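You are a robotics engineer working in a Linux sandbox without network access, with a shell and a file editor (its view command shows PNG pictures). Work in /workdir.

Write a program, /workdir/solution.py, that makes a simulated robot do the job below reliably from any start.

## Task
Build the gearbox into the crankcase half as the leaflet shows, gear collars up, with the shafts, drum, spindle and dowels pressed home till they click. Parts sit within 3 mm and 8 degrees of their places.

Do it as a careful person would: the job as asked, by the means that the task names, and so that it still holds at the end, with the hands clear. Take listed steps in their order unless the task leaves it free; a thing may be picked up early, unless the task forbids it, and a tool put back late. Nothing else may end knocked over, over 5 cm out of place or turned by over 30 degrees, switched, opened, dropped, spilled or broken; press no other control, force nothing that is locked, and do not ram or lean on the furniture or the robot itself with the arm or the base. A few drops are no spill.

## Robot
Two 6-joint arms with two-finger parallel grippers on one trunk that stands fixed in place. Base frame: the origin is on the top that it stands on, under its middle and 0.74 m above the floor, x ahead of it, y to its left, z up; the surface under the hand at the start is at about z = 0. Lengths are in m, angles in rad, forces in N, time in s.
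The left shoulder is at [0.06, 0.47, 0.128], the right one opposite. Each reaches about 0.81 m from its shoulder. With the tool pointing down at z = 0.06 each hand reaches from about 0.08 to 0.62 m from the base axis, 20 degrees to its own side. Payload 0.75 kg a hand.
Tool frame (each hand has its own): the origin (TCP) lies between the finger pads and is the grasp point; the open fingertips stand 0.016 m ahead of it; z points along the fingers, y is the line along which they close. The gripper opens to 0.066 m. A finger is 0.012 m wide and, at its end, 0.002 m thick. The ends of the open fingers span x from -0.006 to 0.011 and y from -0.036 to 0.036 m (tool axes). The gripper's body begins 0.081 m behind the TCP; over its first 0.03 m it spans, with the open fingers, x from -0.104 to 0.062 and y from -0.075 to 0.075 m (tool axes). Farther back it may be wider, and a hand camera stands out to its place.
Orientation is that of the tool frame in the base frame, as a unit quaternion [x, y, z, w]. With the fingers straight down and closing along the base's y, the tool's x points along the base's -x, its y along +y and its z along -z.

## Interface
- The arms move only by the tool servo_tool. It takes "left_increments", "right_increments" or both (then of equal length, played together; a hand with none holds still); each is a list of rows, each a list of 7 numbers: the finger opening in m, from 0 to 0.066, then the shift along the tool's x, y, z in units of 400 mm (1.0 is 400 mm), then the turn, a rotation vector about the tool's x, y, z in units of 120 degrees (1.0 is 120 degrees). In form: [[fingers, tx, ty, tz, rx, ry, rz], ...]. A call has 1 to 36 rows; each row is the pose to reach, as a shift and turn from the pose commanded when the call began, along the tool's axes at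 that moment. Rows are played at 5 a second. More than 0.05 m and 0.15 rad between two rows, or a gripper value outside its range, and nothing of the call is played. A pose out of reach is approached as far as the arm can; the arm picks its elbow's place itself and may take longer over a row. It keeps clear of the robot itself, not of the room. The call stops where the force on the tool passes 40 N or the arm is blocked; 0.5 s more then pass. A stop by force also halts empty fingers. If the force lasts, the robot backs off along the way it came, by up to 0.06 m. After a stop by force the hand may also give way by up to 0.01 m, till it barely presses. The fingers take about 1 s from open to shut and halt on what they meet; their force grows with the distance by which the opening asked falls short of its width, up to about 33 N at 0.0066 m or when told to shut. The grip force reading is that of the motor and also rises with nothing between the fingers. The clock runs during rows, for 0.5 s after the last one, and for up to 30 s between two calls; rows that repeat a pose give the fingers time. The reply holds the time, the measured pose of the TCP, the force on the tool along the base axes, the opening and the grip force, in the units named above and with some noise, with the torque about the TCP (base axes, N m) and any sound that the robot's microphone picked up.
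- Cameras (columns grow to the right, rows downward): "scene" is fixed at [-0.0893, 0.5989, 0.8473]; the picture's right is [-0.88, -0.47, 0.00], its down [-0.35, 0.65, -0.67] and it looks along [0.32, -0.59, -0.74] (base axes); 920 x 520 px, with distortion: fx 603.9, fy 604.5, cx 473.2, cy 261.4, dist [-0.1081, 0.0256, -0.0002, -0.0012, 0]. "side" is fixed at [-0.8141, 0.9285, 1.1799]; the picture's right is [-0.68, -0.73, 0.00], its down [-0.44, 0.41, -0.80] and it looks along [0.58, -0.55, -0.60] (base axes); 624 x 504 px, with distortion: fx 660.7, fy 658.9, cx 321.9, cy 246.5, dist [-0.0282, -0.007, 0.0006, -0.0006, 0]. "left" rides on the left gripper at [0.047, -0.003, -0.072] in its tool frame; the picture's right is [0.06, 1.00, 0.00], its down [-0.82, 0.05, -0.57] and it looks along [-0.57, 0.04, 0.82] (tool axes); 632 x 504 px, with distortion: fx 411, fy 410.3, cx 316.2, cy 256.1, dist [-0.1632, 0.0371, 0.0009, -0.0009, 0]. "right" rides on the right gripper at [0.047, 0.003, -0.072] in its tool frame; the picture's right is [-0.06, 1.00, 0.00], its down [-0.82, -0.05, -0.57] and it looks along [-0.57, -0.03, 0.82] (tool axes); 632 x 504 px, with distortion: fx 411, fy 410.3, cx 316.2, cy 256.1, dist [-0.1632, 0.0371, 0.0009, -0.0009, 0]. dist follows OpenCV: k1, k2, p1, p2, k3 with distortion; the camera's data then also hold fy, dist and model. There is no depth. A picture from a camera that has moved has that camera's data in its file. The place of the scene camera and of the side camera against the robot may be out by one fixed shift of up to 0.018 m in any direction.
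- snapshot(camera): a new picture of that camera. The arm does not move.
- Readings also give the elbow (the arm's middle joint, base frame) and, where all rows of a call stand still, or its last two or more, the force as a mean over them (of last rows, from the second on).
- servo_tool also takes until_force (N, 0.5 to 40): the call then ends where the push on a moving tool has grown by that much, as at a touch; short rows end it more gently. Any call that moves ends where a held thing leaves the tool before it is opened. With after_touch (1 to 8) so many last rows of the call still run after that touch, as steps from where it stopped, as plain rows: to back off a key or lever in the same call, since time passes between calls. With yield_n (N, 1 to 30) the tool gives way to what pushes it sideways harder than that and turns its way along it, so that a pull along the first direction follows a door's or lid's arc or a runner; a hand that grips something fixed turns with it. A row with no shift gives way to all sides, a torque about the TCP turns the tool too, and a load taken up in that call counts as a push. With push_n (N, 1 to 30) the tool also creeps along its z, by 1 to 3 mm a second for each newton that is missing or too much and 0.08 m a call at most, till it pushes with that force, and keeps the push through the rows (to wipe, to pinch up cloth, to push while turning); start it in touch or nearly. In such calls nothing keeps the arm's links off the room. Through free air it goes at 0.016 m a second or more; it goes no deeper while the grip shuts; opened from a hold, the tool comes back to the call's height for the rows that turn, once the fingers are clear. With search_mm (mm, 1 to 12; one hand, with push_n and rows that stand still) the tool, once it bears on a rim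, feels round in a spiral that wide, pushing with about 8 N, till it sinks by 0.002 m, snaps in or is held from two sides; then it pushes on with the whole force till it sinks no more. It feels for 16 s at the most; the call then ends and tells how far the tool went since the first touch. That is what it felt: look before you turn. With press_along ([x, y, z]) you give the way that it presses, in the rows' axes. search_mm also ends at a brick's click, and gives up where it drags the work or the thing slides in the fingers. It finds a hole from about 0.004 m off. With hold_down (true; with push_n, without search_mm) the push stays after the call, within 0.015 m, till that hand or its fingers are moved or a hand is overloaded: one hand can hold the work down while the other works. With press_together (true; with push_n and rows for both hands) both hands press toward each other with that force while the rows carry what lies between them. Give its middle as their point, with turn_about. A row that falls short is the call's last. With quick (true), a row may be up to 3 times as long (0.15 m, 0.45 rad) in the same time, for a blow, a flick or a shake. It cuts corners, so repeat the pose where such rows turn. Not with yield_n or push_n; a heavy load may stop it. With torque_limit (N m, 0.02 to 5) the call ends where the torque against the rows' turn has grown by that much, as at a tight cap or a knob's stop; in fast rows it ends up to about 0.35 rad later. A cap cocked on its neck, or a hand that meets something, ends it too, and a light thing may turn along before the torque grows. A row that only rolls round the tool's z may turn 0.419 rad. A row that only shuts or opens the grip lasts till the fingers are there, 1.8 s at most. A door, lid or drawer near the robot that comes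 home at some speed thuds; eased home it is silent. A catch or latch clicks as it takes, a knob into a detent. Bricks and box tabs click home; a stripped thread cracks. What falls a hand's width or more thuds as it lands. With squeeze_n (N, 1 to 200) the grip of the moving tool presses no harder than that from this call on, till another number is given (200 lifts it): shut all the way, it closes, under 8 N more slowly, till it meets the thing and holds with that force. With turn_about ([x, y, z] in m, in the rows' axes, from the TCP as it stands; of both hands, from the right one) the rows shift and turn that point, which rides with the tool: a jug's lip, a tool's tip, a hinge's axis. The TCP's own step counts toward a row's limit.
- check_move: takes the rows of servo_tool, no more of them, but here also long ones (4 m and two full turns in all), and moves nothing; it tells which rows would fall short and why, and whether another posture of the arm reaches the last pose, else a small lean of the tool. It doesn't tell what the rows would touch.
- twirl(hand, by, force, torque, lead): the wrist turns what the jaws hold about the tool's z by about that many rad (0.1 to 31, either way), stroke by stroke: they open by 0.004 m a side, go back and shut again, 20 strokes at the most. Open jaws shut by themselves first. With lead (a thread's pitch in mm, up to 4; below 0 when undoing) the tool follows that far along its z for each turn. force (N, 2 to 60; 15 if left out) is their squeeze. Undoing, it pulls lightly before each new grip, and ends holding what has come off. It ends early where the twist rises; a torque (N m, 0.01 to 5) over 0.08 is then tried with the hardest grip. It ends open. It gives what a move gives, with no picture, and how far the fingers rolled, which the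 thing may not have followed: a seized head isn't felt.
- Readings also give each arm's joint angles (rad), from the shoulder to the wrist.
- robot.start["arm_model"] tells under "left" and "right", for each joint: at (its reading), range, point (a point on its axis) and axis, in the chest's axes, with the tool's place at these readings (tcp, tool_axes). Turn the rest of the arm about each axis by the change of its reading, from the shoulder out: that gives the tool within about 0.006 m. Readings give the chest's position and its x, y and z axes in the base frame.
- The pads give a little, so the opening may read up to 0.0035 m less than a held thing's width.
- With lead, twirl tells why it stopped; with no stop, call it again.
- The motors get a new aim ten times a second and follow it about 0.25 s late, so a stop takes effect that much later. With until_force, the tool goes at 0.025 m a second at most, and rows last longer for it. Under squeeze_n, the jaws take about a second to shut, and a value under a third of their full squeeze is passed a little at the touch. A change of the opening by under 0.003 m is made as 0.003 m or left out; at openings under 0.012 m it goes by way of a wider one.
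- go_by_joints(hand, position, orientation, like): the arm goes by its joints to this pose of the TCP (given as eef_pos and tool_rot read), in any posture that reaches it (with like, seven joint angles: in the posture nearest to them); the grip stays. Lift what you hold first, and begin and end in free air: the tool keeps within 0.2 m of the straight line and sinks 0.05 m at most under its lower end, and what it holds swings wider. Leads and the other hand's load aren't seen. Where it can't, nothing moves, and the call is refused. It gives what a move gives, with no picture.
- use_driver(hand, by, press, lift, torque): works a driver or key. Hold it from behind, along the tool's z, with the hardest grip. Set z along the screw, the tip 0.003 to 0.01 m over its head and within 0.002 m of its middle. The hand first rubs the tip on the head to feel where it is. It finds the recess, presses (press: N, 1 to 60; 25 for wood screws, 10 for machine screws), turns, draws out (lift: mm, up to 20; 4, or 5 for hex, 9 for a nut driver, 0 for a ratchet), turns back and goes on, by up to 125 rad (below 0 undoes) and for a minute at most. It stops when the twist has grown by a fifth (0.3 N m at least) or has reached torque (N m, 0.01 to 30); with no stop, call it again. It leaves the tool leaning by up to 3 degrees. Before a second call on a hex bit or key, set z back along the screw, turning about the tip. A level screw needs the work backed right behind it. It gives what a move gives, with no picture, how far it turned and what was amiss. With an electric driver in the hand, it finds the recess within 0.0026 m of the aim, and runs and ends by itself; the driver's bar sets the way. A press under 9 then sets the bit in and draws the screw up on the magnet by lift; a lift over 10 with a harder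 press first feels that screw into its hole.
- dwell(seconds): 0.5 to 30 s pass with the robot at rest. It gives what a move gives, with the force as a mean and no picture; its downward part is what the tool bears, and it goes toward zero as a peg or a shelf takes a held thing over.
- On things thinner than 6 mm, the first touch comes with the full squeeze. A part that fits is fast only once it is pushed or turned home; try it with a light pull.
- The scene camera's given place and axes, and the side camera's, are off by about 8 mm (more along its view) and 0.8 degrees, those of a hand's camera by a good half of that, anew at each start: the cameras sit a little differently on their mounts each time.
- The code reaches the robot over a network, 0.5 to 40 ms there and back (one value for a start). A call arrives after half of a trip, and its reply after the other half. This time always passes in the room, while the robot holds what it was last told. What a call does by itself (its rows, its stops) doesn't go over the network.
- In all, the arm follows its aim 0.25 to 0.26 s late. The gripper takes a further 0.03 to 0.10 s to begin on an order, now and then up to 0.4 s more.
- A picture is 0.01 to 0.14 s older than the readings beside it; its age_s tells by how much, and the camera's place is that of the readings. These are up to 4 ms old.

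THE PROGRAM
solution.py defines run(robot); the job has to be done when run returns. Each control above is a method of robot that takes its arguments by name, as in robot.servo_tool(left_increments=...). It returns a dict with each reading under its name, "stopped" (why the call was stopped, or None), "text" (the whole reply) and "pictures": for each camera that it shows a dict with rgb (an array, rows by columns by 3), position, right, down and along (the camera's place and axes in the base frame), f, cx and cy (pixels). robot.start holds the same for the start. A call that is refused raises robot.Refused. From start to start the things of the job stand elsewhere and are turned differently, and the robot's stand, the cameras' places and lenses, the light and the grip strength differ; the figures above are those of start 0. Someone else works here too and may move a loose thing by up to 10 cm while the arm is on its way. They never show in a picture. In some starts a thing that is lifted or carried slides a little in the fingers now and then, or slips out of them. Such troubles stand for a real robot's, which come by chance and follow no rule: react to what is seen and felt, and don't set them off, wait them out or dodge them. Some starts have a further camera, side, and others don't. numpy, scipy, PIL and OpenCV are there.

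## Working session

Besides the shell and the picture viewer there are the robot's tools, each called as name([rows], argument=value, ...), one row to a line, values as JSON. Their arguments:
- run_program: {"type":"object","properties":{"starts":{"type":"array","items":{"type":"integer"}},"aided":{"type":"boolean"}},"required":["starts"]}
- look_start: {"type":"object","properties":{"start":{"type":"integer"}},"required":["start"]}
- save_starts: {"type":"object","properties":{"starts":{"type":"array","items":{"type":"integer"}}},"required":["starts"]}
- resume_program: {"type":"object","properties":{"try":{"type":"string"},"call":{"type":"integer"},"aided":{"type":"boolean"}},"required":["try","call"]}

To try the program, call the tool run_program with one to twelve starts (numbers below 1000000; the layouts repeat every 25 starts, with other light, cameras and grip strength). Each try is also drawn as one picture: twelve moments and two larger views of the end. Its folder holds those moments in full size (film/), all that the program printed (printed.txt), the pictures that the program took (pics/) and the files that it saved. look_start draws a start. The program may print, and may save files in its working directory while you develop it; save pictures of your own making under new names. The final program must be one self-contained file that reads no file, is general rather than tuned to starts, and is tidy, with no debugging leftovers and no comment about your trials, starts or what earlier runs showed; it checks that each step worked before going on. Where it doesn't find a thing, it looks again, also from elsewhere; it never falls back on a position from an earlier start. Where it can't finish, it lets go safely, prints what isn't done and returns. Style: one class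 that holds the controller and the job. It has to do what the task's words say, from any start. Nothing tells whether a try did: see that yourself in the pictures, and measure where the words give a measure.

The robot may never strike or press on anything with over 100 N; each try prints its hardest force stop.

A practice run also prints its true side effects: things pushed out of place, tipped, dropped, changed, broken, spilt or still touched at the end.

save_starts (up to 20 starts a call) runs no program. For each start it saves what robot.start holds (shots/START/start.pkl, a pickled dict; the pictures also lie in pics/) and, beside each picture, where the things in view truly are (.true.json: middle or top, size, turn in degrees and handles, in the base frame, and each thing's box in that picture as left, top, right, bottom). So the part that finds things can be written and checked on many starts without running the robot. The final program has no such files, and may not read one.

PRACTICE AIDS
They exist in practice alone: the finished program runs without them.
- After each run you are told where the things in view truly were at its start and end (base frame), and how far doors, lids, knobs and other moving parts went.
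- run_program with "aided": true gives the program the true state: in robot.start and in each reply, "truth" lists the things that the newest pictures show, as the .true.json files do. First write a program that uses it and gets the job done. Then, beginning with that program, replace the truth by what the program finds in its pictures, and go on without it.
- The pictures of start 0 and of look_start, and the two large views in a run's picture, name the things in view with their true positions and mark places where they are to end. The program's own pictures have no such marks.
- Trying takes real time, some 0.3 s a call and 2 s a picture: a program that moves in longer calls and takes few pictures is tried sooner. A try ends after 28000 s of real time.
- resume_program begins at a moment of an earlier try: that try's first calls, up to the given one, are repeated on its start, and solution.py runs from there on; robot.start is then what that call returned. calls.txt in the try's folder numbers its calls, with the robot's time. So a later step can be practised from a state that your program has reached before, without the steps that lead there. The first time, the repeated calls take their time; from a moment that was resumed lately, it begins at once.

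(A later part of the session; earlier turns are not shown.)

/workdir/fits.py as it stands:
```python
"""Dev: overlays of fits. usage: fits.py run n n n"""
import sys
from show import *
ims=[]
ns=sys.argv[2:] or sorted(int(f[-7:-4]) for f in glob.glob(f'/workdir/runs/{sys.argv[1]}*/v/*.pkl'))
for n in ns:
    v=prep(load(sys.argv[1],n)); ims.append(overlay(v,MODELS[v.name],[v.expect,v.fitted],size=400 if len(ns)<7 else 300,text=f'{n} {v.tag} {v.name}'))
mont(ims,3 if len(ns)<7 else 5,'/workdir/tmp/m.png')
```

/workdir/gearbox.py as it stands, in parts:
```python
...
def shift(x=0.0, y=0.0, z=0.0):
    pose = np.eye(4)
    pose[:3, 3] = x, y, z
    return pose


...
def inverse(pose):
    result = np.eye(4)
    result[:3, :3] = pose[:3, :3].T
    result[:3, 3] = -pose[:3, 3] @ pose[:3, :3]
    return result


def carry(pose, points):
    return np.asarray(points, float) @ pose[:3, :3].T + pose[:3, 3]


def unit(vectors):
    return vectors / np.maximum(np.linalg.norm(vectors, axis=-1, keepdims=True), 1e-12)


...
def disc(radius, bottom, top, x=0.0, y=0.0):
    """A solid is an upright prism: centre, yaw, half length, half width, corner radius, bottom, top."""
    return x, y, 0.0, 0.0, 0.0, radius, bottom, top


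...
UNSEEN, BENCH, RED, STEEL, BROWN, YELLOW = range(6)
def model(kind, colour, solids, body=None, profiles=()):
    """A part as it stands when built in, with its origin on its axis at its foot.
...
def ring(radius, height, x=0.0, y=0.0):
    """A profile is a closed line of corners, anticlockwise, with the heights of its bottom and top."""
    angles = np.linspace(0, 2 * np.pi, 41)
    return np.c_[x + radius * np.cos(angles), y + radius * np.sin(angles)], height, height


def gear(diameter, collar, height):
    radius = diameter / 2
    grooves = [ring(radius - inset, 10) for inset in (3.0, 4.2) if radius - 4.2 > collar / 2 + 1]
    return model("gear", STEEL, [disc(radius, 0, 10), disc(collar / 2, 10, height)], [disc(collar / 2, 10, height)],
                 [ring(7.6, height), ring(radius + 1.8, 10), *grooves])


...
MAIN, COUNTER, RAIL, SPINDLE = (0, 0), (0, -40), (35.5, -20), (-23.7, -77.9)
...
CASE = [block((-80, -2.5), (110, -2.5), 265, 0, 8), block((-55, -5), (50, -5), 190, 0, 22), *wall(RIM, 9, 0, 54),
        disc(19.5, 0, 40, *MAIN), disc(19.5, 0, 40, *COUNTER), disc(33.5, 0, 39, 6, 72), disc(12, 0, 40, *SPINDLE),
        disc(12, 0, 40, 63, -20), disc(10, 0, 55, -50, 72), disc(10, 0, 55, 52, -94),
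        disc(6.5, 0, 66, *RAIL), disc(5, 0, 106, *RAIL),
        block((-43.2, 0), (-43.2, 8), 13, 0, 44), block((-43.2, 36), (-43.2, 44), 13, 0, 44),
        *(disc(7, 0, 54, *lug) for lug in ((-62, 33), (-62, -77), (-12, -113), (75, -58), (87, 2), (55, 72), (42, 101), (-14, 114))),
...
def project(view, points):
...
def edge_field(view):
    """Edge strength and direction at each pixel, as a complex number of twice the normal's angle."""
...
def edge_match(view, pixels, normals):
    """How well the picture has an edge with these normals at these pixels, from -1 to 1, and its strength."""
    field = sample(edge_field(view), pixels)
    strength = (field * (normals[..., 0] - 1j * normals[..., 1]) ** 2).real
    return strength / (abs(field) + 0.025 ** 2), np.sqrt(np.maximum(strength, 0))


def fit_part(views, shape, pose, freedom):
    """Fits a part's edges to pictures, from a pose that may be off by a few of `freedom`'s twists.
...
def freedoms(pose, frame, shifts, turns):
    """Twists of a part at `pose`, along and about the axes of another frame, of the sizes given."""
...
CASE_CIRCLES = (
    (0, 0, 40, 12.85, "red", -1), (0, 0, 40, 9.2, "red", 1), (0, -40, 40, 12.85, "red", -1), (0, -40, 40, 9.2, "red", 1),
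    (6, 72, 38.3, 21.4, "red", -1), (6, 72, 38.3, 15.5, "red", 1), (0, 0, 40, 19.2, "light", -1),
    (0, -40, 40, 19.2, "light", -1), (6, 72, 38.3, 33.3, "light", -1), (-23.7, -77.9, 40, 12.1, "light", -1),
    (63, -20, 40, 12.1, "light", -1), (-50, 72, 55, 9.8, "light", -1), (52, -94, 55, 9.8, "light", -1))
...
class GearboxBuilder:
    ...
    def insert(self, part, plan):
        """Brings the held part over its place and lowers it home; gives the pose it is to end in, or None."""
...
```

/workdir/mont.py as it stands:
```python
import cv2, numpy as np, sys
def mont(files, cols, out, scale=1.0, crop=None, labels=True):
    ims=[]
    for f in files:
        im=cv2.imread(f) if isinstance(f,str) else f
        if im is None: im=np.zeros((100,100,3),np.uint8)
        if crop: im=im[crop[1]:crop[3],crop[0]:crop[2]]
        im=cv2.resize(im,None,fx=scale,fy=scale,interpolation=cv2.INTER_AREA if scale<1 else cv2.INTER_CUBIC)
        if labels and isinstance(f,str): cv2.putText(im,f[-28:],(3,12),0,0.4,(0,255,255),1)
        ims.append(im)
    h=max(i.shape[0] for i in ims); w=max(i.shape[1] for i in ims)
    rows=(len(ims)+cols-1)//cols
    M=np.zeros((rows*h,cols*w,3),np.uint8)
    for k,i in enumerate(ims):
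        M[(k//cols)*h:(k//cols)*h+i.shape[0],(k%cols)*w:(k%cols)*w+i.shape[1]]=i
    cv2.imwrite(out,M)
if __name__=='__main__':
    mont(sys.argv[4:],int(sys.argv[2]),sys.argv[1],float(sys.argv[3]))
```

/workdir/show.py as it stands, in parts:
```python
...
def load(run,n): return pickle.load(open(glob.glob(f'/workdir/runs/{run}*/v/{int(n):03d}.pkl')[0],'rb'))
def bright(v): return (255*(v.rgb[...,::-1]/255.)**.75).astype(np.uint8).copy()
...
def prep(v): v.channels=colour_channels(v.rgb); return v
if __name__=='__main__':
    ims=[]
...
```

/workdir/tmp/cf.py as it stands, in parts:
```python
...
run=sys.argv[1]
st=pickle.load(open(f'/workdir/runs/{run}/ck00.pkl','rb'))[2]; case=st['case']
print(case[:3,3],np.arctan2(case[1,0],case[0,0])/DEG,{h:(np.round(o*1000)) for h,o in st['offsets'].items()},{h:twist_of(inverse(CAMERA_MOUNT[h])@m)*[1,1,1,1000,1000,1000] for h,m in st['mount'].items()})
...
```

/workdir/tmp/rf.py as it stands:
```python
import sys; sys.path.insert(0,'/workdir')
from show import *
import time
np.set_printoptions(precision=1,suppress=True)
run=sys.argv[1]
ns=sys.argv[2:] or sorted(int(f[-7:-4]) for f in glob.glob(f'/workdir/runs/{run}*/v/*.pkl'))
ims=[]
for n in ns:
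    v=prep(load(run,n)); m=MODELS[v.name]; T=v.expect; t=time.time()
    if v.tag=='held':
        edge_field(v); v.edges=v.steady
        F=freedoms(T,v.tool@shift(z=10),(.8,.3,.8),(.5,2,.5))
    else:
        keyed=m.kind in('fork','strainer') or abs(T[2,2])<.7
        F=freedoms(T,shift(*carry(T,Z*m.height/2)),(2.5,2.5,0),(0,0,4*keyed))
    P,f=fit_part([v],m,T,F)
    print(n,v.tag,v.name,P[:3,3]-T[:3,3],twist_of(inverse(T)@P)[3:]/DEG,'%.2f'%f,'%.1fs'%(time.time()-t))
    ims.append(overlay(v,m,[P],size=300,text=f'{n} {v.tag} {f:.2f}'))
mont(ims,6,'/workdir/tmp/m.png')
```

View /workdir/tmp/m.png

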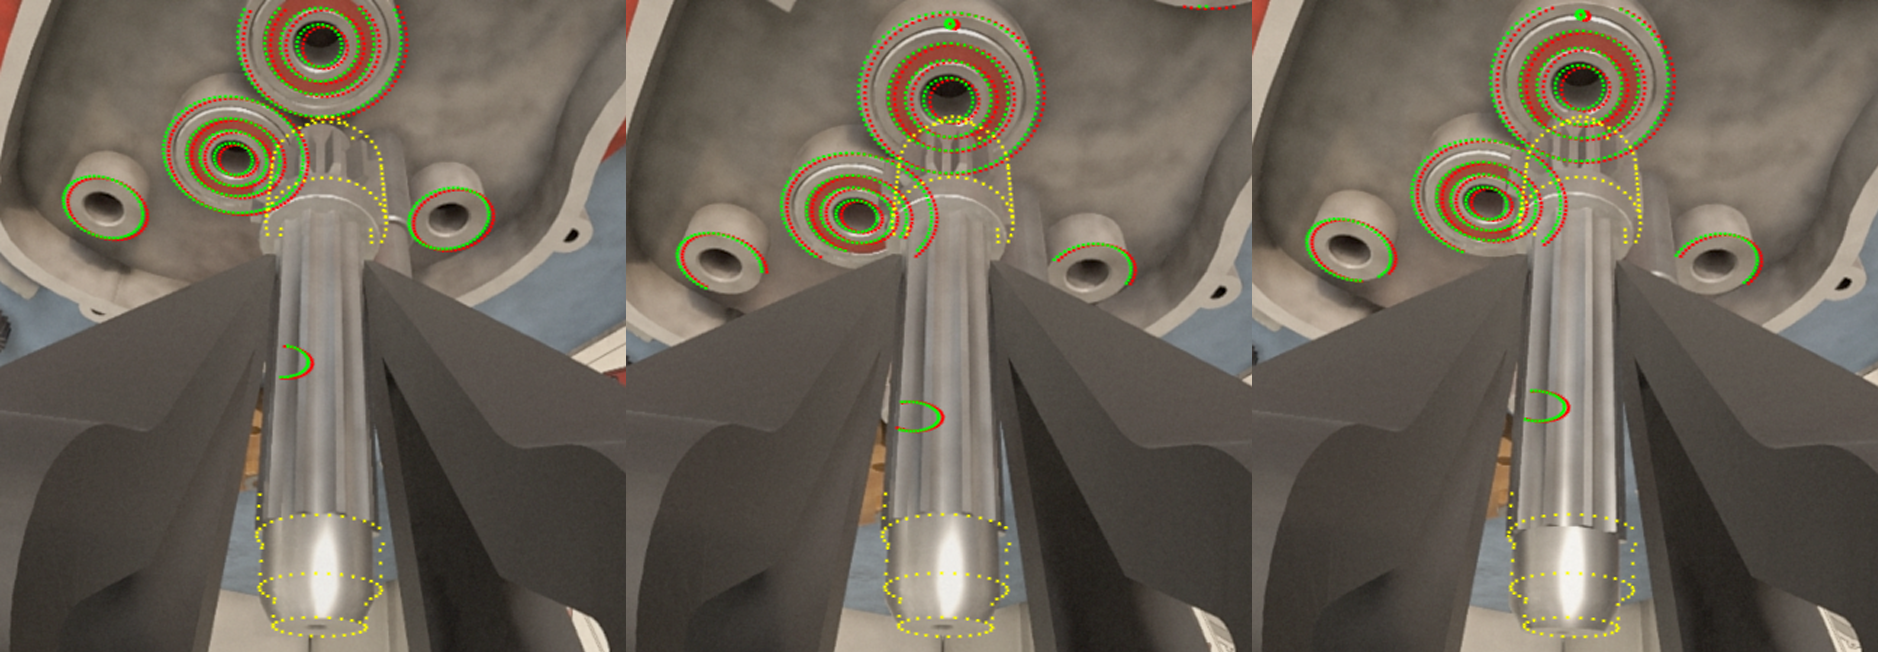

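```bash
cd /workdir; cat > tmp/side.py <<'E'
import sys; sys.path.insert(0,'/workdir')
from show import *
np.set_printoptions(precision=1,suppress=True)
CM=model('case',STEEL,CASE,[disc(1,0,1)],[ring(r,z,x,y) for x,y,z,r,_,_ in CASE_CIRCLES]+[ring(5.3,40,*MAIN),ring(5.3,40,*COUNTER)])
def side(v,T,H=100,W=16,k=9):
    eye=v.camera[:3,3]; a=T[:3,2]; u=unit(np.cross(a,eye-T[:3,3]))
    zs=np.arange(H,-4,-1/k); us=np.arange(-W,W,1/k)
    P=T[:3,3]+zs[:,None,None]*a+us[None,:,None]*u
    px=project(v,P).astype(np.float32); im=cv2.remap(bright(v),px[...,0],px[...,1],cv2.INTER_CUBIC)
    for z in range(0,H,5):
        y=int((H-z)*k); cv2.line(im,(0,y),(14 if z%10==0 else 7,y),(0,255,255),1); cv2.line(im,(im.shape[1]-8,y),(im.shape[1],y),(0,255,255),1)
        if z%10==0: cv2.putText(im,str(z),(15,y+4),0,.4,(0,255,255),1)
    for r in (-10,-5,0,5,10): cv2.line(im,(int((W+r)*k),0),(int((W+r)*k),14),(0,255,255),1)
    return im
if __name__=='__main__':
    run=sys.argv[1]; case=pickle.load(open(f'/workdir/runs/{run}/ck00.pkl','rb'))[2]['case']; ims=[]
    for s in sys.argv[2:]:
        n,w=s.split(':'); v=prep(load(run,n))
        if w=='h': T=v.fitted
        else:
            P,f=fit_part([v],CM,case,freedoms(case,v.tool,(1.5,1.5,1.5),(.2,.2,.3))); T=P@shift(*(MAIN if w[0]=='m' else COUNTER),28+(len(w)>1))
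        ims.append(side(v,T))
    cv2.imwrite('/workdir/tmp/m.png',np.hstack(ims))
E
python3 tmp/side.py 023_start7 127:h 140:m1 164:m 166:h 175:c1 175:m; ls runs/023_start7/v runs/020_start3/v runs/019_start3/v | tr '\n' ' '
```

```text
runs/019_start3/v: 036.pkl 043.pkl 045.pkl 047.pkl 068.pkl 070.pkl 077.pkl 079.pkl 081.pkl 100.pkl 104.pkl 112.pkl 114.pkl 116.pkl 126.pkl 129.pkl  runs/020_start3/v: 036.pkl 038.pkl 040.pkl 042.pkl 044.pkl 046.pkl 048.pkl 050.pkl 052.pkl 054.pkl 056.pkl 058.pkl 061.pkl 063.pkl 065.pkl 067.pkl 069.pkl 071.pkl 073.pkl 075.pkl 077.pkl 079.pkl 081.pkl 083.pkl 085.pkl  runs/023_start7/v: 115.pkl 117.pkl 123.pkl 125.pkl 127.pkl 140.pkl 151.pkl 153.pkl 155.pkl 162.pkl 164.pkl 166.pkl 175.pkl 186.pkl 191.pkl 193.pkl 199.pkl 201.pkl 203.pkl 213.pkl 217.pkl 225.pkl 231.pkl 237.pkl 243.pkl 249.pkl 255.pkl 257.pkl 263.pkl 
```

View /workdir/tmp/m.png

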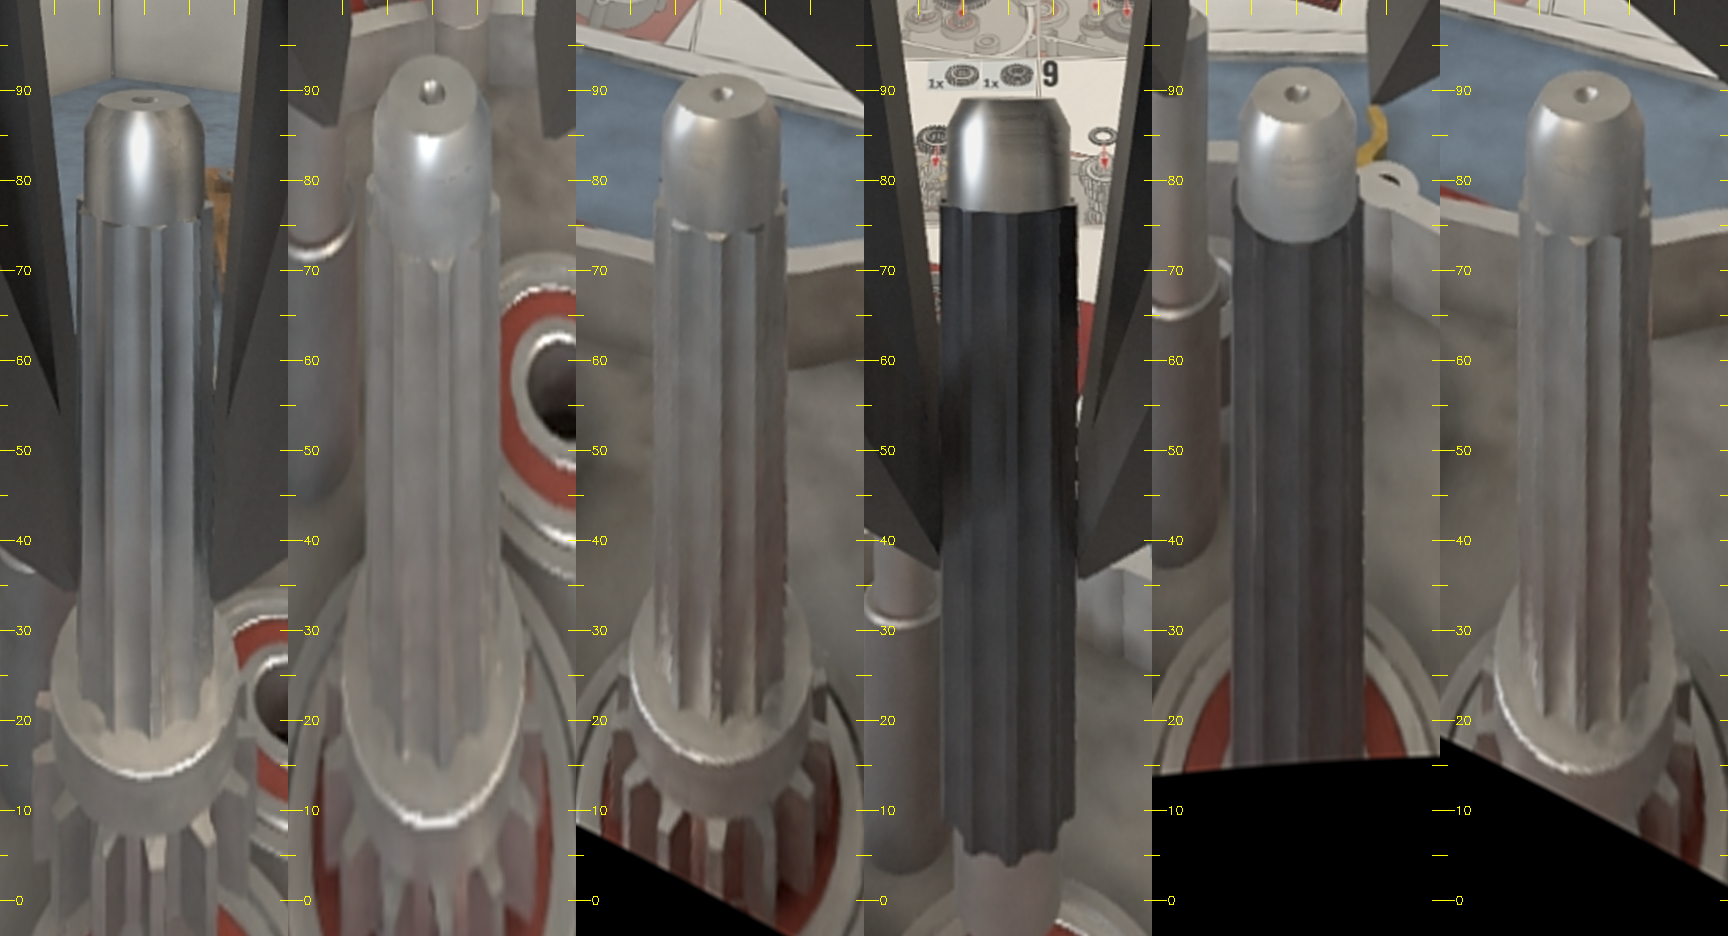

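```bash
cd /workdir; cat > tmp/sweep.py <<'E'
import sys; sys.path.insert(0,'/workdir'); sys.path.insert(0,'/workdir/tmp')
from side import *
def sweep(v,T,zs,rs,arc=1.3):
    eye=carry(inverse(T),v.camera[:3,3]); a=np.arctan2(eye[1],eye[0])+np.linspace(-arc,arc,41)
    sp=np.c_[np.cos(a),np.sin(a),0*a]; P=rs[None,:,None,None]*sp+zs[:,None,None,None]*Z
    px=project(v,carry(T,P)); al=unit(project(v,carry(T,P+.1*np.cross(Z,sp)))-px); nr=np.stack([al[...,1],-al[...,0]],-1)
    v.hidden=np.zeros(v.rgb.shape[:2],bool); w=v.width; v.width=200; edge_field(v); v.width=w
    m,s=edge_match(v,px,nr); return (m*np.sqrt(s)).mean(-1)
def heat(vts,H=95,R=17,k=10):
    zs=np.arange(H,-1,-1/k); rs=np.arange(1,R,1/k); out=[]
    for group in vts:
        A=np.mean([np.maximum(sweep(v,T,zs,rs),0)**.7 for v,T in group],0)
        im=cv2.applyColorMap(np.uint8(np.clip(A/A.max(),0,1)**1.5*255),cv2.COLORMAP_INFERNO)
        from scipy.ndimage import maximum_filter
        pk=np.argwhere((A==maximum_filter(A,15))&(A>.5*A.max()))
        print(' '.join('(z%.1f r%.1f %.2f)'%(zs[i],rs[j],A[i,j]) for i,j in pk))
        for z in range(0,H,10): cv2.putText(im,str(z),(0,int((H-z)*k)+4),0,.4,(0,255,0),1)
        out.append(im)
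    cv2.imwrite('/workdir/tmp/m.png',np.hstack(out))
def seated(run,n,place,z):
    case=pickle.load(open(f'/workdir/runs/{run}/ck00.pkl','rb'))[2]['case']; v=prep(load(run,n))
    P,f=fit_part([v],CM,case,freedoms(case,v.tool,(1.5,1.5,1.5),(.2,.2,.3))); del v.edges
    return v,P@shift(*place,z)
if __name__=='__main__':
    r='023_start7'
    heat([[seated(r,140,MAIN,29),seated('023_start3',90,MAIN,29)]+[seated(r,n,MAIN,28) for n in (151,164,166,175,186,201,203,213)],
          [seated(r,175,COUNTER,29)]+[seated(r,n,COUNTER,28) for n in (186,201,203,213)]])
E
python3 tmp/sweep.py; python3 - <<'E'
import json,glob
seen={}
for f in glob.glob('/workdir/shots/[0-9]/pics/*.true.json'):
    for t in json.load(open(f))['things']: seen.setdefault(t['name'],t)
for k,t in seen.items(): print({a:b for a,b in t.items() if a not in('box',)})
E
```

```text
(z28.0 r10.1 0.40) (z24.6 r7.5 0.26) (z13.4 r16.8 0.32) (z12.5 r13.2 0.51) (z10.9 r15.8 0.34)
(z92.1 r8.0 0.23) (z89.6 r5.1 0.28) (z85.1 r1.1 0.24) (z78.4 r6.7 0.46) (z29.8 r12.9 0.29) (z26.9 r7.5 0.32) (z21.1 r9.2 0.34) (z18.4 r13.2 0.30) (z17.4 r7.4 0.28) (z15.7 r9.3 0.32) (z12.7 r9.2 0.32)
{'name': 'largest countershaft gear', 'centre': [0.168, -0.218, 0.008], 'size': [0.058, 0.058, 0.016], 'yaw': 89.0, 'tilt': 0, 'foot_top_z': [0.0, 0.016]}
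{'name': 'large countershaft gear', 'centre': [0.612, -0.259, 0.008], 'size': [0.052, 0.052, 0.016], 'yaw': -4.0, 'tilt': 0, 'foot_top_z': [0.0, 0.016]}
{'name': 'small countershaft gear', 'centre': [0.199, -0.353, 0.008], 'size': [0.046, 0.046, 0.016], 'yaw': 31.0, 'tilt': 0, 'foot_top_z': [0.0, 0.016]}
{'name': 'smallest countershaft gear', 'centre': [0.359, -0.424, 0.007], 'size': [0.037, 0.037, 0.013], 'yaw': 67.0, 'tilt': 0, 'foot_top_z': [0.0, 0.013]}
{'name': 'small mainshaft gear', 'centre': [0.602, 0.341, 0.008], 'size': [0.026, 0.026, 0.016], 'yaw': -12.0, 'tilt': 0, 'foot_top_z': [0.0, 0.016]}
{'name': 'medium mainshaft gear', 'centre': [0.251, 0.0, 0.008], 'size': [0.032, 0.032, 0.016], 'yaw': 156.0, 'tilt': 0, 'foot_top_z': [0.0, 0.016]}
{'name': 'large mainshaft gear', 'centre': [0.145, 0.223, 0.007], 'size': [0.042, 0.042, 0.013], 'yaw': -76.0, 'tilt': 0, 'foot_top_z': [0.0, 0.013]}
{'name': 'kick pinion', 'centre': [0.514, 0.103, 0.005], 'size': [0.029, 0.029, 0.01], 'yaw': 34.0, 'tilt': 0, 'foot_top_z': [0.0, 0.01]}
{'name': 'shift fork', 'centre': [0.234, 0.3, 0.008], 'size': [0.055, 0.034, 0.016], 'yaw': -140.0, 'tilt': 0, 'foot_top_z': [0.0, 0.016]}
{'name': 'thrust washer', 'centre': [0.423, -0.24, 0.025], 'size': [0.026, 0.026, 0.002], 'yaw': -101.0, 'tilt': 0, 'foot_top_z': [0.024, 0.026]}
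{'name': 'oil strainer', 'centre': [0.366, -0.294, 0.033], 'size': [0.036, 0.005, 0.034], 'yaw': -101.0, 'tilt': 0, 'foot_top_z': [0.016, 0.05]}
{'name': 'mainshaft', 'centre': [0.497, 0.346, 0.051], 'size': [0.02, 0.02, 0.089], 'yaw': -91.0, 'tilt': 0, 'foot_top_z': [0.006, 0.095]}
{'name': 'countershaft', 'centre': [0.497, 0.296, 0.051], 'size': [0.015, 0.015, 0.089], 'yaw': -91.0, 'tilt': 0, 'foot_top_z': [0.006, 0.095]}
{'name': 'shift drum', 'centre': [0.377, 0.238, 0.015], 'size': [0.03, 0.03, 0.08], 'yaw': -48.0, 'tilt': 90, 'foot_top_z': [0.0, 0.03]}
```

```bash
cd /workdir; python3 fits.py 023_start7 217 255 257 191 199 213
```

```text
(no output)
```

View /workdir/tmp/m.png

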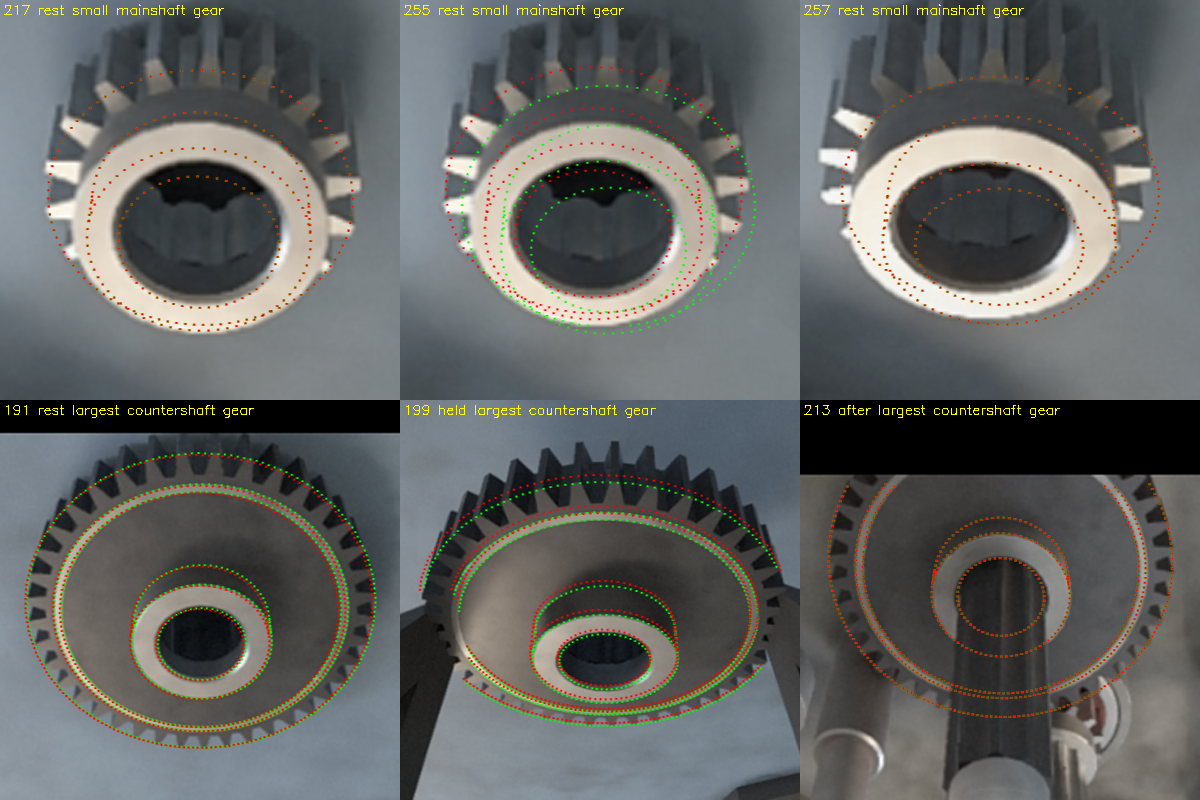

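```bash
cd /workdir; python3 - <<'E'
import re
s=open('gearbox.py').read()
s=s.replace('''def gear(diameter, collar, height):
    radius = diameter / 2
    grooves = [ring(radius - inset, 10) for inset in (3.0, 4.2) if radius - 4.2 > collar / 2 + 1]
    return model("gear", STEEL, [disc(radius, 0, 10), disc(collar / 2, 10, height)], [disc(collar / 2, 10, height)],
                 [ring(7.6, height), ring(radius + 1.8, 10), *grooves])''','''def gear(diameter, height):
    radius, collar = diameter / 2, disc(12, 10, height)
    grooves = [ring(radius - inset, 10) for inset in (3.0, 4.2) if radius > 17]
    return model("gear", STEEL, [disc(radius, 0, 10), collar], [collar], [ring(7.6, height), ring(radius + 1.8, 10), *grooves])''')
s=re.sub(r'gear\((\d+), \d+, (\d+)\)',r'gear(\1, \2)',s)
open('gearbox.py','w').write(s)
E
grep -n 'gear(' gearbox.py; python3 tmp/rf.py 020_start3
```

```text
244:def gear(diameter, height):
259:    "largest countershaft gear": gear(58, 16),
260:    "large countershaft gear": gear(52, 16),
261:    "small countershaft gear": gear(46, 16),
262:    "smallest countershaft gear": gear(37, 13),
263:    "small mainshaft gear": gear(26, 16),
264:    "medium mainshaft gear": gear(32, 16),
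265:    "large mainshaft gear": gear(42, 13),
36 top shift fork [-0.4 -1.7  0. ] [0.  0.  0.7] 0.62 0.0s
38 oblique shift fork [-0.5 -1.7  0. ] [0.  0.  0.6] 0.62 0.0s
40 top large mainshaft gear [-1.  -2.2  0. ] [0. 0. 0.] 0.61 0.1s
42 oblique large mainshaft gear [-0.9 -0.9  0. ] [0. 0. 0.] 0.53 0.1s
44 top shift fork [-0.9 -1.8  0. ] [0.  0.  0.5] 0.67 0.0s
46 oblique shift fork [-0.4 -1.7  0. ] [0.  0.  1.4] 0.58 0.0s
48 oblique medium mainshaft gear [-0.1 -0.1  0. ] [0. 0. 0.] 0.49 0.0s
50 oblique shift drum [-0.5 -1.8  0. ] [-0.5  0.   0. ] 0.59 0.1s
52 oblique kick spindle [ 0.6 -1.9  0. ] [0. 0. 0.] 0.59 0.0s
54 oblique mainshaft [ 1.4 -2.1  0. ] [0. 0. 0.] 0.50 0.1s
56 oblique countershaft [ 0.8 -2.2  0. ] [0. 0. 0.] 0.60 0.1s
58 oblique case dowel [-5.4 -2.8  0. ] [ 1.6  0.  -0. ] 0.51 0.0s
61 top largest countershaft gear [-2.8  0.5  0. ] [0. 0. 0.] 0.04 0.1s
63 oblique largest countershaft gear [0. 0. 0.] [0. 0. 0.] 0.00 0.1s
65 top small countershaft gear [-2.2 -1.1  0. ] [0. 0. 0.] 0.70 0.0s
67 top smallest countershaft gear [-2.  -1.4  0. ] [0. 0. 0.] 0.72 0.1s
69 oblique smallest countershaft gear [-2.6 -1.8  0. ] [0. 0. 0.] 0.58 0.1s
71 top oil strainer [-1.9 -1.7  0. ] [0.  0.  0.3] 0.65 0.0s
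73 oblique oil strainer [-1.8 -1.9  0. ] [ 0.   0.  -0.1] 0.62 0.0s
75 top thrust washer [-1.9 -1.4  0. ] [0. 0. 0.] 0.87 0.0s
77 oblique thrust washer [-2.  -1.2  0. ] [0. 0. 0.] 0.74 0.0s
79 top thrust washer [-1.4 -1.3  0. ] [0. 0. 0.] 0.87 0.0s
81 oblique thrust washer [-1.7 -1.4  0. ] [0. 0. 0.] 0.72 0.0s
83 oblique large countershaft gear [-1.4 -1.3  0. ] [0. 0. 0.] 0.60 0.1s
85 oblique case dowel [-3.3 -0.3  0. ] [-0.4  0.   0. ] 0.05 0.0s
```

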